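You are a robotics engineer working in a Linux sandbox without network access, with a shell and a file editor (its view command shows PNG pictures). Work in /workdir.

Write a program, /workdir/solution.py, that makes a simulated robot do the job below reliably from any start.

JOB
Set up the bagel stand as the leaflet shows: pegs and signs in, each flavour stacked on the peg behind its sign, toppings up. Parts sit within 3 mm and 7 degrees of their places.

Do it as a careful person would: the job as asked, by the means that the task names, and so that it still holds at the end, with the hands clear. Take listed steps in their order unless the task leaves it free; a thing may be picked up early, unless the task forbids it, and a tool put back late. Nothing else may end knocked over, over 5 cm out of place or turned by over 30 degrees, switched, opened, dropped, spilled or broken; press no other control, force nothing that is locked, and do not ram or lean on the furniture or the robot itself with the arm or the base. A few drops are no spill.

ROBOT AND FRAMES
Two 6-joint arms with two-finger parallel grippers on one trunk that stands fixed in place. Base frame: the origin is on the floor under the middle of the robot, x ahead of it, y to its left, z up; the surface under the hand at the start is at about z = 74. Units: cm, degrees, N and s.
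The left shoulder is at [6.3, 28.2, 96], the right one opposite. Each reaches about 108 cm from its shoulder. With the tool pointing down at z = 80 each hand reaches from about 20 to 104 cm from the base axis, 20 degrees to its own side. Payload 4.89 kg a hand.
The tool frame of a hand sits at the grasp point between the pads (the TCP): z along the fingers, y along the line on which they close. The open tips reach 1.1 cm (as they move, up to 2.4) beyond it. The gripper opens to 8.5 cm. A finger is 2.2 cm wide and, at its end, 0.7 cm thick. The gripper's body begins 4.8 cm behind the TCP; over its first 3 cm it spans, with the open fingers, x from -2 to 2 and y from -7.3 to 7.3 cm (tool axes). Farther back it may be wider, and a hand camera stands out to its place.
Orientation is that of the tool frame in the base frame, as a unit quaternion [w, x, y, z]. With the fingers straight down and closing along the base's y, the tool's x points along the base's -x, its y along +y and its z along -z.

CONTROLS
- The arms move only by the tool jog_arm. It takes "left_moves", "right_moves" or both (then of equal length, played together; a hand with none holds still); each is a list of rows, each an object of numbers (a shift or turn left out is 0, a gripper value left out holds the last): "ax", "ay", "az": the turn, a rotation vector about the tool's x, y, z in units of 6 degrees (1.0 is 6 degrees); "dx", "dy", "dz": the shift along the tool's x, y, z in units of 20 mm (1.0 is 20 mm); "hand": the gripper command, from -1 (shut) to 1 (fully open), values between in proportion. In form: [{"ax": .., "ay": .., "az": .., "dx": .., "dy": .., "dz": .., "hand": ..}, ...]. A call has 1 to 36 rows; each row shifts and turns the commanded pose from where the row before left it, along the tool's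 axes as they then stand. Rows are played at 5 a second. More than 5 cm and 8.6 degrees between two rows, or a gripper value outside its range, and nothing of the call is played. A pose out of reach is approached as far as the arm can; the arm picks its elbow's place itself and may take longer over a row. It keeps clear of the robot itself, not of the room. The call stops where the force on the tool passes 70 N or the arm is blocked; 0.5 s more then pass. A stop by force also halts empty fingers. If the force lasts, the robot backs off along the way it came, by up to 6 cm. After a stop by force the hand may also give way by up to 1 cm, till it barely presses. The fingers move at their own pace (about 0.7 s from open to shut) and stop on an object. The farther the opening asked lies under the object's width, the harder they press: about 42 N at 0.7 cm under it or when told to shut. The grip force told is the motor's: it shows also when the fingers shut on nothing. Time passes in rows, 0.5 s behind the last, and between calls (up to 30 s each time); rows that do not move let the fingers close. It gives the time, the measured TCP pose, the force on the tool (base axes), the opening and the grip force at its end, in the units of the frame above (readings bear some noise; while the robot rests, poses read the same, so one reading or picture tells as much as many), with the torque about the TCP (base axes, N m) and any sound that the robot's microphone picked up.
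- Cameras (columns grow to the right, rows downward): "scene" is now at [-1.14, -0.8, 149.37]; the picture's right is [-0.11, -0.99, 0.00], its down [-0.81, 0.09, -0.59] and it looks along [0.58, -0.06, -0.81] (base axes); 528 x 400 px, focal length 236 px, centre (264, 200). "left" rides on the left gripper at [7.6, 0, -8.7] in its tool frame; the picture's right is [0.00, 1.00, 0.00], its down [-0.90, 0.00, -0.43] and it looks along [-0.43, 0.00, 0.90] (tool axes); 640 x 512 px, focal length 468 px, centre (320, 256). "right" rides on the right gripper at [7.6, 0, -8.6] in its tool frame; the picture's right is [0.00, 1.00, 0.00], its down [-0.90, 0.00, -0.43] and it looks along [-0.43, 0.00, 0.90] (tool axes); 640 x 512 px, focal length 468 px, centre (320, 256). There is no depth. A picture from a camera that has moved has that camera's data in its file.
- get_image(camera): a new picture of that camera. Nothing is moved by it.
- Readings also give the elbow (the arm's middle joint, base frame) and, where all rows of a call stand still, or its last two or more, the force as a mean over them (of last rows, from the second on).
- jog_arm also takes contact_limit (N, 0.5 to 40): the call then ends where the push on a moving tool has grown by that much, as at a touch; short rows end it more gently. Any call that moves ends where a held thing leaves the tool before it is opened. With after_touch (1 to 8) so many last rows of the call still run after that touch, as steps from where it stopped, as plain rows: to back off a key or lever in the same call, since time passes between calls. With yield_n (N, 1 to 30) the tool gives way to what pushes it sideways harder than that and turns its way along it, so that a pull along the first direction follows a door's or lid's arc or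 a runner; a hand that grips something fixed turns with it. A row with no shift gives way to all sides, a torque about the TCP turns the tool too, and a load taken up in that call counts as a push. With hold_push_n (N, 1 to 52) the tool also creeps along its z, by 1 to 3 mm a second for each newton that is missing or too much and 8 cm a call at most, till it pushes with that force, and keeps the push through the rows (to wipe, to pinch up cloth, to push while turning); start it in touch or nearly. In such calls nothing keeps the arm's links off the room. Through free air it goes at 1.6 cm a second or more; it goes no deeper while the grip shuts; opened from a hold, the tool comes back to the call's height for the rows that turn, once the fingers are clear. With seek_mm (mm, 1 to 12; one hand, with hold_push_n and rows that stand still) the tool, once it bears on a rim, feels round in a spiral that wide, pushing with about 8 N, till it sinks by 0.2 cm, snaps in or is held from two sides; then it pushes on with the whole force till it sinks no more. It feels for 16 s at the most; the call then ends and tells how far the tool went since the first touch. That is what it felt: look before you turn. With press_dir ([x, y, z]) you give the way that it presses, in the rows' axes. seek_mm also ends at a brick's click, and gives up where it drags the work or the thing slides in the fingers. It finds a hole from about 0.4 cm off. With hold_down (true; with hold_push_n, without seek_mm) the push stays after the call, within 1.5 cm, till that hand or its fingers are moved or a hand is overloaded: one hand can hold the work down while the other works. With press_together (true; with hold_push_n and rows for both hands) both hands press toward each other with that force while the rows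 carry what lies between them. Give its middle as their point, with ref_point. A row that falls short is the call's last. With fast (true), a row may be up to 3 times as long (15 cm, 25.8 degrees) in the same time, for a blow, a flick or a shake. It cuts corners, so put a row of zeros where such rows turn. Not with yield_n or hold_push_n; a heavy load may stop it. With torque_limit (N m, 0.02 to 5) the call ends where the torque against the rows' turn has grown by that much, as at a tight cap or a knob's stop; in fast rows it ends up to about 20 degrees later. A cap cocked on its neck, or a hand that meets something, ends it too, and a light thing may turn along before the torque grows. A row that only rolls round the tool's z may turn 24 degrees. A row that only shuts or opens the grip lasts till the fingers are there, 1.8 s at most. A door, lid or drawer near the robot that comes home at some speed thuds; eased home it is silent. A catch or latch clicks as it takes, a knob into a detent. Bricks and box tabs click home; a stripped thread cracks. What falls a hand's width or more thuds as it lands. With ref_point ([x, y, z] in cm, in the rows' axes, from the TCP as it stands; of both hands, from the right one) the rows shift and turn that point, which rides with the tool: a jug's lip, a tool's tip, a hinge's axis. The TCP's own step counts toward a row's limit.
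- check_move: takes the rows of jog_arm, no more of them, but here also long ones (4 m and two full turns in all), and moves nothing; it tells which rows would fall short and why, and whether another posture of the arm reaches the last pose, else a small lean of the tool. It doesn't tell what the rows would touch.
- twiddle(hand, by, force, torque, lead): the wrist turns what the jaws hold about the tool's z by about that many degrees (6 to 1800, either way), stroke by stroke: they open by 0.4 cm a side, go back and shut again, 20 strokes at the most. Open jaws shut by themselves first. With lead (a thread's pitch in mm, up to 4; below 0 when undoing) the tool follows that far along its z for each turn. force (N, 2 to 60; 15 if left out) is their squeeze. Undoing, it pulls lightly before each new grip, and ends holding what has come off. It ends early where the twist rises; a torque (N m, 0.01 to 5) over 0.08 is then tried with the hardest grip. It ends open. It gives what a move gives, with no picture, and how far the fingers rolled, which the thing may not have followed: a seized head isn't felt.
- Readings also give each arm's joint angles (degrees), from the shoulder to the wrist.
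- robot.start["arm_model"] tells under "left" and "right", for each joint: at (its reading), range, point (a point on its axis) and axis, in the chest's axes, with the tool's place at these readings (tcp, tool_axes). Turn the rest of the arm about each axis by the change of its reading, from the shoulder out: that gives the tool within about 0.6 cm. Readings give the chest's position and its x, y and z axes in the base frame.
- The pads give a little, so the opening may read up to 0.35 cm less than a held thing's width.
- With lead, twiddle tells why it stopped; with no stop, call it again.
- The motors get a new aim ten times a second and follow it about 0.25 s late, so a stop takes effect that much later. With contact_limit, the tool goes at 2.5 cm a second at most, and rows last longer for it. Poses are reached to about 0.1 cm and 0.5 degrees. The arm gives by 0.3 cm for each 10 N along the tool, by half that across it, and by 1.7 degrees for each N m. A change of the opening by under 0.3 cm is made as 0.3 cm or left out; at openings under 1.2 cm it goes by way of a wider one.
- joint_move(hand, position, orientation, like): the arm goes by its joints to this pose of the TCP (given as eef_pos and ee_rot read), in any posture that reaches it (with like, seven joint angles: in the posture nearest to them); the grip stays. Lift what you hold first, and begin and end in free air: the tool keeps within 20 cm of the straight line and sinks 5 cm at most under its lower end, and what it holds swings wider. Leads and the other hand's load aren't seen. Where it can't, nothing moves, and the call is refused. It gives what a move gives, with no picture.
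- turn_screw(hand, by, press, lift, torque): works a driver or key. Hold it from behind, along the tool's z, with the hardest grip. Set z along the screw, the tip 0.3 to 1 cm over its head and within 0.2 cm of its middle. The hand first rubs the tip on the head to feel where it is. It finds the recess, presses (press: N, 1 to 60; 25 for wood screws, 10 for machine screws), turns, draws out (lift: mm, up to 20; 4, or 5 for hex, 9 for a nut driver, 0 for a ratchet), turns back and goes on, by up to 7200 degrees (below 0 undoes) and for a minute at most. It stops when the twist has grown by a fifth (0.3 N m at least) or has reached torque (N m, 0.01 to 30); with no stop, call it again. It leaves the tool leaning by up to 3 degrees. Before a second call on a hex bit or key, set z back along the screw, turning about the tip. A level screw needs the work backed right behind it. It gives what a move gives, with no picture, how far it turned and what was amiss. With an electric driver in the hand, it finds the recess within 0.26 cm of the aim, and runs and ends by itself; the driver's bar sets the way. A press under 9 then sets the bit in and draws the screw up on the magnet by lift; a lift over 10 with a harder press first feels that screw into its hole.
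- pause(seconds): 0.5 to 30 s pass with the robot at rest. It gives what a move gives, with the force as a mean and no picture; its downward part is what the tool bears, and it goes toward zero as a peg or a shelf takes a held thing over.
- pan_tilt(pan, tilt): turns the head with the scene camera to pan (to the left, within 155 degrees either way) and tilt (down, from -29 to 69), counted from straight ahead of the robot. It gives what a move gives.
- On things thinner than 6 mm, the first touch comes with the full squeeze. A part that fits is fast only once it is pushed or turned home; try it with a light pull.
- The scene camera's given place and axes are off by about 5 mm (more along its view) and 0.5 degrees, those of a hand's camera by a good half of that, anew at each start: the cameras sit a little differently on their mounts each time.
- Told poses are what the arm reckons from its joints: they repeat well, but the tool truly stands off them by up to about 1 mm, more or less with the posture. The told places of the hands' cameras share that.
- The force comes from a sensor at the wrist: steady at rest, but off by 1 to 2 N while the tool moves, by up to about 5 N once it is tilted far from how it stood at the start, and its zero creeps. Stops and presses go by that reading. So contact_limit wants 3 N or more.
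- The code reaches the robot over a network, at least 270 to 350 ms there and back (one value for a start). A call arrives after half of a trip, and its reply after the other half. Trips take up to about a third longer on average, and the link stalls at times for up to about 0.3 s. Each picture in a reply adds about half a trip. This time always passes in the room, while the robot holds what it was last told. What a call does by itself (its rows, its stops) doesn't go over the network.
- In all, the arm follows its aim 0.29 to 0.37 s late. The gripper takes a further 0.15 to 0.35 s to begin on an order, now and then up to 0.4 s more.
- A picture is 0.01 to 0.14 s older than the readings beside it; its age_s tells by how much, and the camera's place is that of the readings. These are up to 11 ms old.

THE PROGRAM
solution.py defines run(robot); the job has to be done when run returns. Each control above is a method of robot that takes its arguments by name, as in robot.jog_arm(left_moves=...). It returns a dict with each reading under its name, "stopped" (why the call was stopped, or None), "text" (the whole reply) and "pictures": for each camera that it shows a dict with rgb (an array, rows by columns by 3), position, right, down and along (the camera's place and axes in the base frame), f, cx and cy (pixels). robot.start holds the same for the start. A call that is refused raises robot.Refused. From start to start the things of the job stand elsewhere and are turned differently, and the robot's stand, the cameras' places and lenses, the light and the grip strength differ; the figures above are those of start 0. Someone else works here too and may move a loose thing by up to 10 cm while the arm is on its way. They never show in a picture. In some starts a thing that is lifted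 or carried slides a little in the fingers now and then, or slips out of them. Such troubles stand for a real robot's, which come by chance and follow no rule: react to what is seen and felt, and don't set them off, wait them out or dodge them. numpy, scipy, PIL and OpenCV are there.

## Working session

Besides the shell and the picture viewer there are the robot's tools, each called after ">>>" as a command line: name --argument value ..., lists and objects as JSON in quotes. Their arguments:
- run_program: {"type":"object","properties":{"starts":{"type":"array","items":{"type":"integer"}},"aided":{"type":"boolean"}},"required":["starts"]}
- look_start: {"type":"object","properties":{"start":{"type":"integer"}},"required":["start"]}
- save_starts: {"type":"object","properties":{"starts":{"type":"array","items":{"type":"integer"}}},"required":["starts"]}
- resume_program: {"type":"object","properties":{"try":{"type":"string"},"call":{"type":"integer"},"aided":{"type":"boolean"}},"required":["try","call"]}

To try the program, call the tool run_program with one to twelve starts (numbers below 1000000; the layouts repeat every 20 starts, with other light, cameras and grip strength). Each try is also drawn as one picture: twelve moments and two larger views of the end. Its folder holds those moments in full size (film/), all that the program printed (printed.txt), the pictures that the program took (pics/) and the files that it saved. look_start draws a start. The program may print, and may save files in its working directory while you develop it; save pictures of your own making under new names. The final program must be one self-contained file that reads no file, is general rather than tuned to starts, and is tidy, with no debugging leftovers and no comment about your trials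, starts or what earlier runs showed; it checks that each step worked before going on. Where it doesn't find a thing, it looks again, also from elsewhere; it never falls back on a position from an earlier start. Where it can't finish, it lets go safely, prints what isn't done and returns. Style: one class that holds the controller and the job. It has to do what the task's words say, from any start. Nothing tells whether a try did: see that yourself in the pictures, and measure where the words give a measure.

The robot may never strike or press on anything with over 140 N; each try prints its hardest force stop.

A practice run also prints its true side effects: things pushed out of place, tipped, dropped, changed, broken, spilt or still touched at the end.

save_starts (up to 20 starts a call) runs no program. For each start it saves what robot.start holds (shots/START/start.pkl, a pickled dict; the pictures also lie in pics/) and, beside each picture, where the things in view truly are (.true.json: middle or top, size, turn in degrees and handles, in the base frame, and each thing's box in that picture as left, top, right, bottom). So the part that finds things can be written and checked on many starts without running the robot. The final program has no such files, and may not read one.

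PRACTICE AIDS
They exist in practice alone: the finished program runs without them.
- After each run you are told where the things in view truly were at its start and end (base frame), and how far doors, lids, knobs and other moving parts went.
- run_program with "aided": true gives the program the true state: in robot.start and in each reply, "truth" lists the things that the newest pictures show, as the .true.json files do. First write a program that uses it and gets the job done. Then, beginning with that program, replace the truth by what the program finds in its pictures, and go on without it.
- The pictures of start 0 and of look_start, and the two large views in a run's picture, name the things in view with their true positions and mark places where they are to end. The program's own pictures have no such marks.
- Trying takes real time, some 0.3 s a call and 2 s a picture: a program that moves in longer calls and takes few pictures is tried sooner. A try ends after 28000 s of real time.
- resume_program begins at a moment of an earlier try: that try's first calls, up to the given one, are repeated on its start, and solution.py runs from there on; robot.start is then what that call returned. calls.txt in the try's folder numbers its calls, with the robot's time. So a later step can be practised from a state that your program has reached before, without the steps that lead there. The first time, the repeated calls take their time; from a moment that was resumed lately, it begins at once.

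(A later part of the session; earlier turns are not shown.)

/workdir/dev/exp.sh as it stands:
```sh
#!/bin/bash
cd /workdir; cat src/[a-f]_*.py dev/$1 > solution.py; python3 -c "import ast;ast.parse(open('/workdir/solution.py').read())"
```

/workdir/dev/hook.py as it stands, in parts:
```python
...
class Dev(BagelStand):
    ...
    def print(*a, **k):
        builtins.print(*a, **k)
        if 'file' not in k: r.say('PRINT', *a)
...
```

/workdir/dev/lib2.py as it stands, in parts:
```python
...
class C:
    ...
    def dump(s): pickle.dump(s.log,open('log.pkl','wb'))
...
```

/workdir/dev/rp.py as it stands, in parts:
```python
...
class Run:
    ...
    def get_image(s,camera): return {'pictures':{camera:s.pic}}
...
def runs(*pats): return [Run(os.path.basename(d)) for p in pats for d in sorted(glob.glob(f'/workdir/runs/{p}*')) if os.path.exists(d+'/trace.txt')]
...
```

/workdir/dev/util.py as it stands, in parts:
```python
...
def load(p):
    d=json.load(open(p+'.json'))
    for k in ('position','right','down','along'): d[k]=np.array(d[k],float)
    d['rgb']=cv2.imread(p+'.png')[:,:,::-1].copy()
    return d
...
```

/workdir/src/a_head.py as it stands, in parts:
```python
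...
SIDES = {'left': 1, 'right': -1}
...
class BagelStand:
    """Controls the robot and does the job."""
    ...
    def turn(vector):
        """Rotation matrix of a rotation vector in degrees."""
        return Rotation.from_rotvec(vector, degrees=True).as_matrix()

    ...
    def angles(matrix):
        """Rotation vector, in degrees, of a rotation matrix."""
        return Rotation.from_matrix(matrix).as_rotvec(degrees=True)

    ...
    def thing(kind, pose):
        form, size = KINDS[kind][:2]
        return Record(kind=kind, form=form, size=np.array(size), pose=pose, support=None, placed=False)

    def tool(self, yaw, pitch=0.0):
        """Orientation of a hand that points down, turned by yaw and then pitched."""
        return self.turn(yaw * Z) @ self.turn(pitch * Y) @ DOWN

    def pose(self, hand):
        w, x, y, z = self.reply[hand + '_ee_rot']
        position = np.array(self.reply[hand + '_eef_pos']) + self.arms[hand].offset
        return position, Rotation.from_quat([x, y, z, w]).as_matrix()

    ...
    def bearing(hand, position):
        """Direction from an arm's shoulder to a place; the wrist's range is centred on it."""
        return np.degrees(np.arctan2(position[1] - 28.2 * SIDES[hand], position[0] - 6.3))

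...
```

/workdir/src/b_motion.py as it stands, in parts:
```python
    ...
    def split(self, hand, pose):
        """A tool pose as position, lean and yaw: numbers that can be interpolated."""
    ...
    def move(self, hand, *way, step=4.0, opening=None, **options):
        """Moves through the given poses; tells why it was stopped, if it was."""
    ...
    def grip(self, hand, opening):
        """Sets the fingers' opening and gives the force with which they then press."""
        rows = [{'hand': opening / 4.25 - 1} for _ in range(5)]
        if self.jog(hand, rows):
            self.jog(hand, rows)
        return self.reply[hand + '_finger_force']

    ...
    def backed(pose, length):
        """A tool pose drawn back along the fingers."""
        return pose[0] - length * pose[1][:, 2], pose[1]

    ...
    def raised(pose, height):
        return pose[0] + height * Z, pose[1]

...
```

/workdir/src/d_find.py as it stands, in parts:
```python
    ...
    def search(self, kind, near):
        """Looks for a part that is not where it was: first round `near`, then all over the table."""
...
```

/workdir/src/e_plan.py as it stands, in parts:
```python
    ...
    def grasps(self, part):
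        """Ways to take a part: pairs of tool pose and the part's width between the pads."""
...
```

```bash
cd /workdir; python3 - <<'E'
import glob,re,os
for d in sorted(glob.glob('runs/01[2-8]*')):
    if not os.path.exists(d+'/trace.txt'): continue
    T=open(d+'/trace.txt').read().split('\n'); kind=''; prev=None; pt=0
    for k,l in enumerate(T):
        m=re.search(r'ATTEMPT (\w+ \w+)',l)
        if m: kind=m[1]
        m=re.search(r'^ *(\d+) +([\d.]+) .*jog (\w) (\d+) \[(.*?)\] w ([\d.]+) ([\d.]+) F \[(.*?)\](.*)',l)
        if m:
            if 'left the tool' in l:
                nxt=[re.search(r'w ([\d.]+ [\d.]+)',x)[1] for x in T[k+1:k+6] if ' jog ' in x][:2]
                print(d[5:],m[1],kind,'rows',m[4],re.search(r'in row (\d+)',l)[1],'dur %.1f'%(float(m[2])-pt),'z',m[5].split()[2],'from',prev,'->',m[6],m[7],'F',m[8],'then',nxt)
            prev=m[6],m[7]
        m=re.search(r'^ *(\d+) +([\d.]+) ',l)
        if m: pt=float(m[2])
E
```

```text
014_start0 135 flax bagel rows 5 5 dur 3.0 z 76.64 from ('6.6', '0.0') -> 5.28 0.0 F -0.7  0.3  0.7 then ['5.28 0.1', '5.67 0.0']
014_start0 195 sesame bagel rows 5 5 dur 2.7 z 76.75 from ('6.6', '0.0') -> 5.28 0.0 F -0.2  0.4  0.6 then ['5.28 0.0', '5.67 0.0']
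016_start1 297 beetroot bagel rows 5 5 dur 2.8 z 76.72 from ('6.6', '0.0') -> 6.16 1.1 F -0.5 -1.1 -0.4 then ['5.28 0.0', '5.68 0.0']
016_start10 98 flax bagel rows 5 5 dur 2.3 z 76.51 from ('5.76', '0.1') -> 5.16 0.0 F  0.3 -0.7  0.6 then ['5.16 0.0', '5.56 0.1']
016_start10 268 beetroot bagel rows 20 1 dur 1.1 z 80.62 from ('4.97', '17.2') -> 4.97 0.1 F -0.4  0.2 -0.8 then ['7.16 0.1', '7.16 0.1']
016_start10 290 beetroot bagel rows 5 5 dur 2.7 z 76.49 from ('6.6', '0.0') -> 5.53 0.0 F  0.3 -0.6  0.9 then ['5.24 0.9', '5.76 0.0']
016_start10 293 beetroot bagel rows 5 5 dur 2.3 z 76.48 from ('5.76', '0.0') -> 5.36 0.8 F 0.5 0.4 2.5 then ['5.12 1.9', '5.53 0.1']
016_start13 91 flax bagel rows 5 5 dur 3.1 z 76.69 from ('6.6', '0.1') -> 5.68 0.0 F  0.1 -0.4 -0.8 then ['5.4 1.8', '5.68 0.0']
016_start13 282 beetroot bagel rows 5 5 dur 2.7 z 76.6 from ('6.6', '0.0') -> 5.16 20.1 F -0.6  0.1  0.3 then ['5.32 1.7', '5.72 0.0']
017_start1 162 sesame bagel rows 5 5 dur 2.9 z 76.78 from ('6.6', '0.0') -> 6.16 2.0 F  1.2  0.  -0.5 then ['5.32 0.5', '5.72 0.1']
017_start7 370 sesame bagel rows 22 8 dur 2.7 z 84.26 from ('5.25', '3.0') -> 5.48 0.0 F  0.3 -0.2 -0.5 then ['7.07 0.0', '7.07 0.1']
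018_start14 248 beetroot bagel rows 5 5 dur 2.9 z 76.82 from ('6.6', '0.0') -> 6.21 0.0 F 0.4 0.5 0.  then ['5.28 0.8', '5.76 0.1']
018_start14 251 beetroot bagel rows 5 5 dur 2.4 z 76.84 from ('5.76', '0.1') -> 5.37 0.2 F 0.6 0.5 0.1 then ['5.07 1.1', '5.61 0.0']
018_start14 254 beetroot bagel rows 5 5 dur 2.3 z 76.84 from ('5.61', '0.0') -> 5.88 0.0 F  0.2  0.6 -0.5 then ['5.04 0.8', '5.4 0.1']
018_start14 654 beetroot bagel rows 5 5 dur 2.9 z 76.86 from ('6.6', '0.0') -> 5.28 0.1 F -0.8 -0.1  0.8 then ['5.28 0.1', '5.67 0.0']
018_start14 659 beetroot bagel rows 5 5 dur 2.3 z 76.85 from ('5.61', '0.1') -> 5.01 0.1 F -1.2 -0.4  0.8 then ['5.01 0.1', '5.4 0.0']
018_start14 765 beetroot bagel rows 5 5 dur 2.9 z 82.88 from ('6.6', '0.1') -> 5.55 1.7 F -0.9 -0.1  1.  then ['5.28 0.3', '5.67 0.0']
018_start14 982 beetroot bagel rows 14 14 dur 4.3 z 81.93 from ('5.07', '3.4') -> 5.01 2.5 F -0.7 -0.3 -0.2 then ['5.01 2.5', '6.6 0.0']
018_start15 227 sesame bagel rows 5 5 dur 2.2 z 76.51 from ('5.75', '0.1') -> 5.27 1.7 F  0.3  0.  -0.2 then ['5.17 1.2', '5.52 0.1']
018_start15 288 beetroot bagel rows 5 5 dur 2.8 z 76.66 from ('6.59', '0.1') -> 5.4 0.2 F -0.3 -0.2  0.3 then ['5.35 1.2', '5.75 0.0']
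018_start16 257 beetroot bagel rows 5 5 dur 3.2 z 76.98 from ('6.6', '0.1') -> 5.31 0.4 F  1.  -0.2  1.7 then ['5.35 1.9', '5.78 0.0']
018_start7 284 beetroot bagel rows 5 5 dur 3.1 z 76.68 from ('6.59', '0.1') -> 5.44 1.9 F -0.1  0.   0.3 then ['6.22 0.0', '5.74 0.0']
018_start7 285 beetroot bagel rows 5 5 dur 1.8 z 76.71 from ('5.44', '1.9') -> 6.22 0.0 F -0.3 -0.3  0.1 then ['5.74 0.0', '5.33 4.6']
```

```bash
cd /workdir/dev; cat > u12.py <<'E'
from rp import *
import re,matplotlib
rows=[]
for R in runs('014','016','017','018'):
    T=open(R.d+'/trace.txt').read().split('\n'); kind=''; seen=set()
    for k,l in enumerate(T):
        m=re.search(r'ATTEMPT (\w+ \w+)',l)
        if m: kind=m[1]
        m=re.search(r'  look (\d+) (\w+) approach',l)
        if m and 'bagel' in kind and ' 5 [' in T[k+2]:
            e=R.log[int(m[1])]; h=m[2]; w,x,y,z=e['last'][h+'_ee_rot']; Rm=Rotation.from_quat([x,y,z,w]).as_matrix(); p=np.array(e['last'][h+'_eef_pos'])
            c=[t for t in e['truth'] if t['name']==kind]
            if not c: continue
            t=min(c,key=lambda t:np.linalg.norm(p-t['centre']))
            if np.linalg.norm(p-t['centre'])>2.5 or t['centre'][2]>75.5: continue
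            seq=[]; j=k+2
            while ' 5 [' in T[j]: seq.append(T[j]); j+=1
            g=re.search(r'w ([\d.]+) ([\d.]+)',seq[0]); ev=any('left the' in s for s in seq)
            rel=(np.degrees(np.arctan2(Rm[1,1],Rm[0,1]))-t['yaw'])%180
            loc=(np.array(t['centre'])-p)@Rm
            rows.append((kind[:4],rel,float(g[1]),float(g[2]),ev,'left the' in seq[0],round(np.degrees(np.arccos(-Rm[2,2]))),loc[0],loc[2],t['size'],R.name,h))
pickle.dump(rows,open('/tmp/gr.pkl','wb'))
print(len(rows),{(r[0],tuple(r[9])) for r in rows})
ok=[r for r in rows if not r[5]]
for f in ('flax','sesa','beet'): print(f,np.mean([r[3] for r in ok if r[0]==f]),np.mean([r[4] for r in rows if r[0]==f]))
for n in (2,4,6,8,10,12,14,16,20):
    A=np.array([[r[0]=='flax',r[0]=='sesa',r[0]=='beet',np.cos(np.radians(n*r[1])),np.sin(np.radians(n*r[1]))] for r in ok],float); y=np.array([r[3] for r in ok])
    c=np.linalg.lstsq(A,y,rcond=None)[0]; print(n,c,np.std(y-A@c).round(2))
E
python3 u12.py 2>&1 | tail -15; grep -h "w 5\.[5-7][0-9]* [0-9.]* F" ../runs/016_start1/trace.txt | tail -4 | cut -c1-100
```

```text
Traceback (most recent call last):
  File "/workdir/dev/u12.py", line 2, in <module>
    import re,matplotlib
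ModuleNotFoundError: No module named 'matplotlib'
 386  764.8     jog l 4 [63.92  0.49 81.44] w 5.6 17.6 F [-0.5 -0.2 -1. ]   
 387  771.0     jog l 26 [37.4   0.55 81.79] w 5.6 17.5 F [-0.4 -0.6  0. ]   
 389  772.7     jog l 1 [37.29  0.54 81.78] w 5.6 17.5 F [-0.1 -0.5  0. ]   
 390  775.5     jog l 9 [37.32  0.49 79.26] w 5.6 18.7 F [-0.3  0.1  1.5] {'contact_limit': 7}  
```

```bash
cd /workdir/dev; sed -i 's/import re,matplotlib/import re/' u12.py; python3 u12.py 2>&1 | tail -15; grep -h "jog . 5 .* w 5\.[5-7][0-9]* [1-9][0-9.]* F" ../runs/016_start*/trace.txt | cut -c1-100
```

```text
/workdir/dev/u12.py:21: RuntimeWarning: invalid value encountered in arccos
  rows.append((kind[:4],rel,float(g[1]),float(g[2]),ev,'left the' in seq[0],round(np.degrees(np.arccos(-Rm[2,2]))),loc[0],loc[2],t['size'],R.name,h))
Traceback (most recent call last):
  File "/workdir/dev/u12.py", line 21, in <module>
    rows.append((kind[:4],rel,float(g[1]),float(g[2]),ev,'left the' in seq[0],round(np.degrees(np.arccos(-Rm[2,2]))),loc[0],loc[2],t['size'],R.name,h))
                                                                              ~~~~~^^^^^^^^^^^^^^^^^^^^^^^^^^^^^^^^^
ValueError: cannot convert float NaN to integer
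 348  676.8     jog r 5 [64.07 -8.45 79.08] w 5.6 17.8 F [-0.8 -0.9 -0.1]   
 368  733.1     jog l 5 [63.94  9.58 78.75] w 5.6 17.8 F [-0.3 -0.1  0.6]   
 385  763.0     jog l 5 [63.98  0.5  78.84] w 5.6 18.1 F [-0.2 -0.1  0.6]   
 352  724.1     jog l 5 [68.2  -4.52 78.89] w 5.6 21.1 F [-0.2 -0.5  1.1]   
 382  774.8     jog l 5 [70.93 13.31 78.92] w 5.6 20.1 F [ 0.7 -0.5  0.9]   
 398  803.4     jog l 5 [69.61  4.37 78.84] w 5.6 16.6 F [ 0.5 -0.1  0.9]   
 319  625.6     jog r 5 [65.21 -6.85 79.01] w 5.6 17.9 F [-0.2 -0.3  0. ]   
 338  662.8     jog r 5 [62.99 11.02 79.12] w 5.6 16.9 F [ 0.3 -0.1  2.2]   
 357  705.4     jog r 5 [64.12  1.99 79.02] w 5.6 17.4 F [ 0.3 -0.5 -0.7]   
 279  547.0     jog r 5 [ 64.67 -16.01  79.12] w 5.59 6.1 F [-1.   0.1 -0.5]   
 474  983.8     jog r 5 [66.56  1.87 79.12] w 5.59 20.4 F [ 0.3 -0.1  0.3]   
 491 1021.7     jog r 5 [65.57 -7.06 78.98] w 5.59 5.0 F [ 0.1  0.3 -0.8]   
```

```bash
cd /workdir/dev; sed -i 's/np.arccos(-Rm\[2,2\])/np.arccos(min(1,-Rm[2,2]))/' u12.py; python3 u12.py 2>&1 | tail -15; python3 - <<'E'
import pickle,numpy as np
rows=pickle.load(open('/tmp/gr.pkl','rb'))
for r in sorted(rows,key=lambda r:r[1]%45): print(r[0][0],'%.0f'%(r[1]%45),r[2],r[3],'!'*r[4],r[6],end=' | ')
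E
```

```text
101 {('beet', (5.3, 5.6, 2.0)), ('flax', (5.3, 5.6, 2.0)), ('sesa', (5.3, 5.6, 2.0))}
flax 2.5645161290322576 0.09090909090909091
sesa 2.4953488372093027 0.06666666666666667
beet 2.5999999999999996 0.21739130434782608
2 [2.59 2.51 2.56 0.14 0.19] 1.55
4 [ 2.58  2.49  2.64 -0.11  0.07] 1.55
6 [ 2.4   2.42  2.48 -0.57  0.41] 1.48
8 [ 2.63  2.51  2.55 -0.15  0.21] 1.54
10 [ 2.72  2.8   2.65 -1.9  -0.  ] 0.81
12 [ 2.52  2.47  2.51 -0.06 -0.29] 1.54
14 [ 2.61  2.5   2.67 -0.3  -0.13] 1.54
16 [ 2.61  2.44  2.43 -0.02 -0.39] 1.53
20 [ 2.54  2.49  2.66 -0.35 -0.02] 1.53
s 1 5.31 3.5  0 | s 1 5.28 0.0  0 | f 1 5.37 3.2  0 | b 2 5.28 0.0  0 | f 2 5.31 2.3  12 | f 2 5.32 2.7  12 | s 2 5.35 3.5  36 | f 2 5.36 2.3  0 | s 2 5.32 2.5  0 | f 3 5.31 2.7  12 | s 3 5.28 0.0 ! 0 | s 3 5.37 1.5  0 | f 3 5.33 1.6  12 | f 4 5.32 1.5  0 | f 4 5.31 1.2  12 | s 5 5.4 3.5  0 | s 5 5.32 1.4  0 | s 6 5.4 3.9  36 | b 6 5.37 2.0  0 | b 7 5.16 20.1 ! 0 | s 8 5.31 3.6  36 | f 9 5.28 1.6  36 | f 11 5.36 6.1  0 | b 12 5.28 0.1 ! 12 | b 12 5.31 2.3  12 | s 12 5.33 2.5  36 | b 14 5.4 3.1  12 | s 14 5.27 1.5  36 | s 14 5.32 6.1  0 | b 15 5.4 4.5  12 | b 15 5.29 0.9  12 | b 16 5.33 1.2  0 | s 16 5.31 2.5  0 | f 16 5.4 3.5  0 | s 16 5.31 0.6  0 | b 17 5.28 0.4  0 | b 17 5.31 0.4 ! 36 | b 17 5.36 6.0  0 | b 17 5.4 3.2  12 | s 18 6.16 2.0 ! 36 | s 19 5.4 1.8  0 | f 19 5.31 3.8  0 | s 19 5.29 0.5  36 | s 19 5.37 2.9  0 | s 19 5.41 4.8  36 | b 19 5.36 5.7  0 | s 20 5.4 3.2  0 | s 21 5.31 2.7  0 | s 22 5.32 0.1  0 | s 22 5.4 3.7  0 | s 22 5.31 1.7  0 | f 22 5.41 4.2  0 | s 24 5.32 2.0  0 | f 24 5.4 3.3  36 | f 25 5.28 1.1  0 | b 25 5.37 4.0  0 | f 25 5.4 4.2  36 | f 26 5.44 2.9  0 | f 26 5.68 0.0 ! 0 | s 26 5.36 2.8  0 | s 26 5.25 1.0 ! 0 | s 27 5.28 0.6  0 | f 27 5.44 2.8  0 | s 29 5.37 0.5  0 | f 30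 5.29 1.1  36 | f 30 5.4 4.4  0 | b 31 5.28 0.7  0 | f 33 5.28 0.0 ! 0 | s 33 5.29 1.7  36 | f 33 5.37 3.1  12 | s 34 5.32 3.5  0 | s 34 5.35 3.1  0 | f 35 5.14 0.1  0 | s 35 5.28 0.0  36 | s 36 5.36 5.7  36 | f 36 5.28 0.0 ! 0 | f 36 5.36 3.6  0 | s 37 5.4 1.8  0 | b 37 5.31 2.2  36 | b 37 5.4 2.9  36 | b 37 6.21 0.0 ! 36 | s 37 5.29 0.7  36 | b 38 5.32 5.1  36 | s 38 5.37 2.0  0 | f 39 5.32 2.4  36 | b 39 5.53 0.0 ! 0 | s 39 5.36 4.0  0 | f 40 5.41 3.9  12 | s 41 5.36 3.5  0 | s 41 5.37 4.0  0 | f 42 5.37 1.8  0 | b 42 5.44 2.5  36 | s 42 5.31 1.5  0 | s 42 5.32 5.1  0 | f 43 5.33 0.4  12 | f 43 5.36 4.8  24 | f 44 5.4 2.1  36 | s 44 5.4 3.8  0 | f 44 5.28 0.8  12 | s 45 5.4 2.0  0 | b 45 5.28 0.1  0 | 
```

```bash
cd /workdir/dev; python3 - <<'E'
import pickle,numpy as np
rows=pickle.load(open('/tmp/gr.pkl','rb'))
f=lambda r:abs((r[1]+18)%36-18)
for r in sorted(rows,key=f): print('%.0f'%f(r),r[2],r[3],'!!!'*r[4],r[6],end=' | ')
E
```

```text
0 5.28 0.0 !!! 0 | 0 5.28 0.1  0 | 0 5.28 0.6  0 | 0 5.28 1.6  36 | 1 5.25 1.0 !!! 0 | 1 5.28 0.0  0 | 1 5.29 0.5  36 | 1 5.28 0.0  36 | 1 5.28 0.8  12 | 1 5.29 0.7  36 | 1 5.28 0.4  0 | 2 5.28 0.0  0 | 2 5.31 0.6  0 | 2 5.28 1.1  0 | 2 5.33 1.2  0 | 2 5.33 0.4  12 | 2 5.37 0.5  0 | 3 5.29 0.9  12 | 3 5.29 1.1  36 | 3 5.29 1.7  36 | 3 5.31 1.5  0 | 4 5.32 0.1  0 | 4 5.28 0.7  0 | 4 5.27 1.5  36 | 4 5.32 1.4  0 | 4 5.31 1.2  12 | 5 5.31 1.7  0 | 5 5.32 1.5  0 | 6 5.28 0.0 !!! 0 | 6 5.33 1.6  12 | 6 5.31 2.7  0 | 6 5.37 1.8  0 | 6 5.33 2.5  36 | 6 5.32 2.4  36 | 6 5.37 1.5  0 | 6 5.32 2.0  0 | 6 5.37 2.0  0 | 6 5.31 2.3  12 | 6 5.28 0.0 !!! 0 | 6 5.37 3.1  12 | 6 5.28 0.1 !!! 12 | 6 5.31 2.7  12 | 7 5.37 2.0  0 | 7 5.32 2.5  0 | 7 5.16 20.1 !!! 0 | 7 5.36 2.3  0 | 7 5.32 3.5  0 | 7 5.31 2.5  0 | 7 5.32 2.7  12 | 7 5.35 3.1  0 | 7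 5.31 2.3  12 | 8 6.21 0.0 !!! 36 | 8 5.31 2.2  36 | 8 5.4 1.8  0 | 8 5.14 0.1  0 | 8 5.31 3.6  36 | 8 5.37 3.2  0 | 8 5.37 2.9  0 | 8 5.31 3.5  0 | 8 5.4 1.8  0 | 9 5.4 2.0  0 | 9 5.36 3.6  0 | 10 5.31 3.8  0 | 10 5.36 2.8  0 | 10 5.68 0.0 !!! 0 | 10 5.31 0.4 !!! 36 | 10 5.4 2.9  36 | 10 5.4 2.1  36 | 11 5.37 4.0  0 | 11 5.32 5.1  36 | 11 5.4 3.5  0 | 11 5.35 3.5  36 | 12 5.4 3.3  36 | 12 5.32 5.1  0 | 12 5.53 0.0 !!! 0 | 12 5.36 4.0  0 | 13 5.36 3.5  0 | 13 5.4 3.5  0 | 13 5.41 4.2  0 | 13 5.41 3.9  12 | 14 5.4 3.1  12 | 14 5.37 4.0  0 | 14 5.32 6.1  0 | 14 5.4 3.7  0 | 15 5.4 4.4  0 | 15 5.44 2.5  36 | 15 5.4 3.9  36 | 15 5.4 4.5  12 | 16 5.36 6.1  0 | 16 5.36 4.8  24 | 16 5.4 3.2  0 | 16 5.4 4.2  36 | 17 5.36 5.7  0 | 17 5.4 3.8  0 | 17 5.44 2.9  0 | 17 5.41 4.8  36 | 17 5.36 6.0  0 | 17 5.4 3.2  12 | 18 5.36 5.7  36 | 18 6.16 2.0 !!! 36 | 18 5.44 2.8  0 | 
```

```bash
cd /workdir; cat > dev/x4.py <<'E'

def run(robot):
    S=BagelStand(robot)
    bag=[t for t in robot.start['truth'] if 'bagel' in t['name']]
    side={h:[t for t in bag if (t['centre'][1]>0)==(h=='left')] for h in SIDES}
    def g(W,n):
        r=S.reply=robot.jog_arm(**{h+'_moves':[{'hand':W[h]/4.25-1}]*n for h in SIDES})
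        return {h:f"{r[h+'_finger_force']:.1f}"+(f"!({r[h+'_grip_width']})" if h in (r['stopped'] or '') else '') for h in SIDES}
    for k in range(4):
        W={}; out={h:[] for h in SIDES}
        for h in SIDES:
            t=side[h][k]; p=np.array(t['centre']); rel=(6,8,11,7)[k]+(h=='left')
            yaw=min((t['yaw']+rel-90+36*j for j in range(-12,12)),key=lambda a:abs(a-S.bearing(h,p)))
            R=S.tool(yaw); goal=(p+1.3*Z,R); S.arms[h].aim=S.pose(h)
            S.move(h,S.raised(S.pose(h),5),(np.r_[p[:2],84],R),S.raised(goal,1.5),goal,opening=6.6)
            W[h]=5.6*np.cos(np.radians(18-rel))-0.15; out[h].append(f'{h} rel {rel} {W[h]:.2f}:')
        for c in range(16):
            o=g(W,4)
            for h in SIDES: out[h].append(o[h])
            g({h:W[h]+.5 for h in SIDES},1)
        for h in SIDES: print(*out[h])
        g({h:6.6 for h in SIDES},1)
E
dev/exp.sh x4.py
```

```text
(no output)
```

>>> run_program --starts '[14]' --aided true

```text
start 14: the program ran to its end; ended at 290 s after 140 calls; force stops 0; side effects: none; picture: runs/022_start14/film.png
truly, at the start (base frame, cm): marble stand base middle [49.7, -6.2, 75.3], turned 141.0 degrees; short peg middle [73.4, -6.5, 79.2], turned -77.0 degrees; flax sign middle [71.1, -16.3, 76.9], turned -77.0 degrees; flax bagel middle [81.0, 20.5, 75.4], turned -76.0 degrees; flax bagel middle [66.4, 24.9, 75.4], turned -6.0 degrees; flax bagel middle [70.9, -34.0, 75.4], turned 30.0 degrees; long peg middle [75.4, -15.3, 80.2], turned -77.0 degrees; sesame sign middle [67.1, 1.3, 76.9], turned -77.0 degrees; sesame bagel middle [64.2, 16.2, 75.4], turned -51.0 degrees; sesame bagel middle [74.8, 27.2, 75.4], turned 19.0 degrees; sesame bagel middle [62.7, -31.1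, 75.4], turned 55.0 degrees; sesame bagel middle [55.9, -37.0, 75.4], turned 125.0 degrees; short peg middle [71.4, 2.2, 79.2], turned -77.0 degrees; beetroot sign middle [69.1, -7.5, 76.9], turned -77.0 degrees; beetroot bagel middle [72.6, 18.5, 75.4], turned -26.0 degrees; beetroot bagel middle [54.5, -28.1, 75.4], turned 10.0 degrees
truly, at the end (base frame, cm): marble stand base middle [49.7, -6.2, 75.3], turned 141.0 degrees; short peg middle [73.4, -6.5, 79.2], turned -77.0 degrees; flax sign middle [71.1, -16.3, 76.9], turned -77.0 degrees; flax bagel middle [81.0, 20.5, 75.4], turned -75.0 degrees; flax bagel middle [66.4, 25.0, 75.4], turned -5.0 degrees; long peg middle [75.4, -15.3, 80.2], turned -77.0 degrees; sesame sign middle [67.1, 1.3, 76.9], turned -77.0 degrees; sesame bagel middle [64.2, 16.3, 75.4], turned -50.0 degrees; sesame bagel middle [74.8, 27.3, 75.4], turned 21.0 degrees; sesame bagel middle [62.7, -31.1, 75.4], turned 56.0 degrees; sesame bagel middle [55.9, -37.0, 75.4], turned 126.0 degrees; short peg middle [71.4, 2.2, 79.2], turned -77.0 degrees; beetroot sign middle [69.1, -7.5, 76.9], turned -77.0 degrees; beetroot bagel middle [72.6, 18.5, 75.4], turned -26.0 degrees; beetroot bagel middle [54.5, -28.1, 75.4], turned 11.0 degrees; small baking tray middle [71.6, 22.2, 74.6], turned -76.0 degrees
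left rel 7 5.35: 0.9 0.3 0.7 0.2 0.9 0.9 0.4 0.6 1.2 0.6 0.9 0.1 0.2 0.8 0.6 0.6
right rel 6 5.33: 1.1 0.8 0.7 0.6 1.2 1.0 0.6 1.4 0.8 0.9 1.1 0.9 0.9 0.0 1.3 0.6
left rel 9 5.38: 1.2 0.8 0.5 0.9 1.3 0.6 0.5 0.8 1.2 1.1 0.2 0.2 1.2 1.2 0.4 0.5
right rel 8 5.36: 1.1 1.0 1.0 1.9 1.8 0.8 0.6 1.5 1.1 0.9 1.4 0.9 1.0 0.6 1.3 1.0
left rel 12 5.42: 0.8 0.9 0.6 1.7 0.5 0.4 0.5 1.9 1.0 0.5 0.8 0.4 1.1 1.1 1.1 0.6
right rel 11 5.41: 1.1 1.5 0.7 1.9 0.8 0.7 1.1 1.5 0.6 0.5 1.1 1.3 0.4 0.8 0.3 1.8
left rel 8 5.36: 0.6 0.2 0.9 1.4 1.2 0.7 0.3 1.3 0.8 1.0 0.6 0.2 1.7 1.0 0.2 0.6
right rel 7 5.35: 1.7 0.7 0.5 0.6 0.9 1.1 0.9 0.5 0.1 1.3 0.9 0.4 0.5 1.2 1.3 1.0
```

```bash
cd /workdir; cat > dev/x5.py <<'E'

def run(robot):
    S=BagelStand(robot)
    bag=[t for t in robot.start['truth'] if 'bagel' in t['name']]
    for k,t in enumerate(bag[:8]):
        p=np.array(t['centre']); h='left' if p[1]>0 else 'right'; rel=(0,17,6,10,1,16,7,3)[k]; d=(.06,.06,.06,.1,.1,.1,.14,.14)[k]; pitch=36*(k%2)
        yaw=min((t['yaw']+rel-90+36*j for j in range(-12,12)),key=lambda a:abs(a-S.bearing(h,p)))
        R=S.tool(yaw,pitch); goal=(p+R@np.array([-.55,0,-1.4]),R) if pitch else (p+1.25*Z,R)
        if pitch and (R[2,0]<0): print('sign?')
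        if pitch:
            part=S.thing('flax bagel',(p,np.eye(3))); goal=min((g for g,w in S.grasps(part)),key=lambda g:-np.trace(g[1].T@R))
            goal=(p+S.turn(S.angles(R@goal[1].T))@(goal[0]-p),R)
        S.move(h,S.raised(S.pose(h),5),(np.r_[p[:2],88],R),S.backed(goal,3),goal,opening=6.6)
        W=5.6*np.cos(np.radians(18-rel))-d
        F=[S.grip(h,W)]+[robot.pause(seconds=.5)[h+'_finger_force'] for _ in range(4)]
        st=[S.move(h,S.raised(goal,2.6),step=.8)]; G=[S.reply[h+'_finger_force']]
        up=S.raised(goal,12); far=(up[0]+[-15,0,0],S.turn(60*Z)@R)
        for w in (far,up,far,up): st.append(S.move(h,w)); G.append(S.reply[h+'_finger_force'])
        r=robot.get_image(camera=h); q=min(r['truth'],key=lambda u:np.linalg.norm(np.array(u['centre'])-p-12*Z))
        print(t['name'],h,'rel',rel,'d',d,'pitch',pitch,F,G,[s[:50] for s in st if s],'slid',(np.array(q['centre'])-p-(S.pose(h)[0]-goal[0])).round(2),q['tilt'],S.reply[h+'_ft_force'])
        S.move(h,goal,step=2); S.grip(h,6.6); S.move(h,S.backed(goal,5))
E
dev/exp.sh x5.py
```

```text
(no output)
```

>>> run_program --starts '[14]' --aided true

```text
start 14: the program ran to its end; ended at 264 s after 120 calls; force stops 0; side effects: none; picture: runs/023_start14/film.png
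truly, at the start (base frame, cm): marble stand base middle [49.7, -6.2, 75.3], turned 141.0 degrees; short peg middle [73.4, -6.5, 79.2], turned -77.0 degrees; flax sign middle [71.1, -16.3, 76.9], turned -77.0 degrees; flax bagel middle [81.0, 20.5, 75.4], turned -76.0 degrees; flax bagel middle [66.4, 24.9, 75.4], turned -6.0 degrees; flax bagel middle [70.9, -34.0, 75.4], turned 30.0 degrees; long peg middle [75.4, -15.3, 80.2], turned -77.0 degrees; sesame sign middle [67.1, 1.3, 76.9], turned -77.0 degrees; sesame bagel middle [64.2, 16.2, 75.4], turned -51.0 degrees; sesame bagel middle [74.8, 27.2, 75.4], turned 19.0 degrees; sesame bagel middle [62.7, -31.1, 75.4], turned 55.0 degrees; sesame bagel middle [55.9, -37.0, 75.4], turned 125.0 degrees; short peg middle [71.4, 2.2, 79.2], turned -77.0 degrees; beetroot sign middle [69.1, -7.5, 76.9], turned -77.0 degrees; beetroot bagel middle [72.6, 18.5, 75.4], turned -26.0 degrees; beetroot bagel middle [54.5, -28.1, 75.4], turned 10.0 degrees
truly, at the end (base frame, cm): marble stand base middle [49.7, -6.2, 75.3], turned 141.0 degrees; short peg middle [73.4, -6.5, 79.2], turned -77.0 degrees; flax sign middle [71.1, -16.3, 76.9], turned -77.0 degrees; flax bagel middle [81.0, 20.5, 75.4], turned -76.0 degrees; flax bagel middle [66.4, 24.9, 75.4], turned -6.0 degrees; flax bagel middle [70.8, -33.9, 75.4], turned 31.0 degrees; long peg middle [75.4, -15.3, 80.2], turned -77.0 degrees; sesame sign middle [67.1, 1.3, 76.9], turned -77.0 degrees; sesame bagel middle [64.2, 16.2, 75.4], turned -51.0 degrees; sesame bagel middle [77.7, 27.1, 75.4], turned 18.0 degrees; sesame bagel middle [62.7, -31.1, 75.4], turned 55.0 degrees; sesame bagel middle [55.9, -37.0, 75.4], turned 126.0 degrees; short peg middle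 [71.4, 2.2, 79.2], turned -77.0 degrees; beetroot sign middle [69.1, -7.5, 76.9], turned -77.0 degrees; beetroot bagel middle [72.6, 18.5, 75.4], turned -25.0 degrees; beetroot bagel middle [54.5, -28.1, 75.4], turned 10.0 degrees
flax bagel left rel 0 d 0.06 pitch 0 [0.0, 0.2, 0.1, 0.1, 0.1] [0.2, 0.2, 0.1, 0.0, 0.1] [] slid [  0.02   0.04 -12.02] 0 [1.0, 0.0, -0.7]
flax bagel left rel 17 d 0.06 pitch 36 [0.7, 0.1, 0.9, 0.5, 0.6] [0.4, 0.6, 0.3, 0.6, 1.0] [] slid [0.01 0.04 0.03] 0 [0.4, -1.1, -1.0]
flax bagel right rel 6 d 0.06 pitch 0 [0.2, 0.1, 0.2, 0.1, 0.3] [0.3, 0.4, 0.2, 0.0, 0.7] [] slid [-0.04  0.09 -0.07] 1 [-0.4, -0.3, 0.7]
sesame bagel left rel 10 d 0.1 pitch 36 [0.8, 0.8, 0.5, 0.3, 0.8] [1.0, 1.3, 0.3, 0.4, 0.5] [] slid [-0.01  0.02 -0.  ] 0 [0.5, -1.7, -0.2]
sesame bagel left rel 1 d 0.1 pitch 0 [0.1, 0.0, 0.0, 0.1, 0.1] [0.0, 0.0, 0.1, 0.1, 0.1] [] slid [  2.87  -0.14 -12.05] 0 [-0.4, 0.3, -0.6]
sesame bagel right rel 16 d 0.1 pitch 36 [1.0, 0.7, 0.9, 0.7, 1.0] [0.4, 0.6, 0.6, 0.9, 1.0] [] slid [ 0.01 -0.03 -0.02] 0 [-0.7, 0.0, 0.4]
sesame bagel right rel 7 d 0.14 pitch 0 [1.7, 0.8, 1.5, 1.1, 1.8] [1.1, 1.6, 1.0, 1.2, 1.3] [] slid [0.04 0.01 0.  ] 0 [-0.1, -0.1, 0.0]
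beetroot bagel left rel 3 d 0.14 pitch 36 [0.2, 0.4, 0.8, 1.1, 0.9] [0.9, 0.5, 0.5, 0.7, 0.9] [] slid [-0.06  0.01 -0.06] 0 [0.9, -0.3, -0.8]
```

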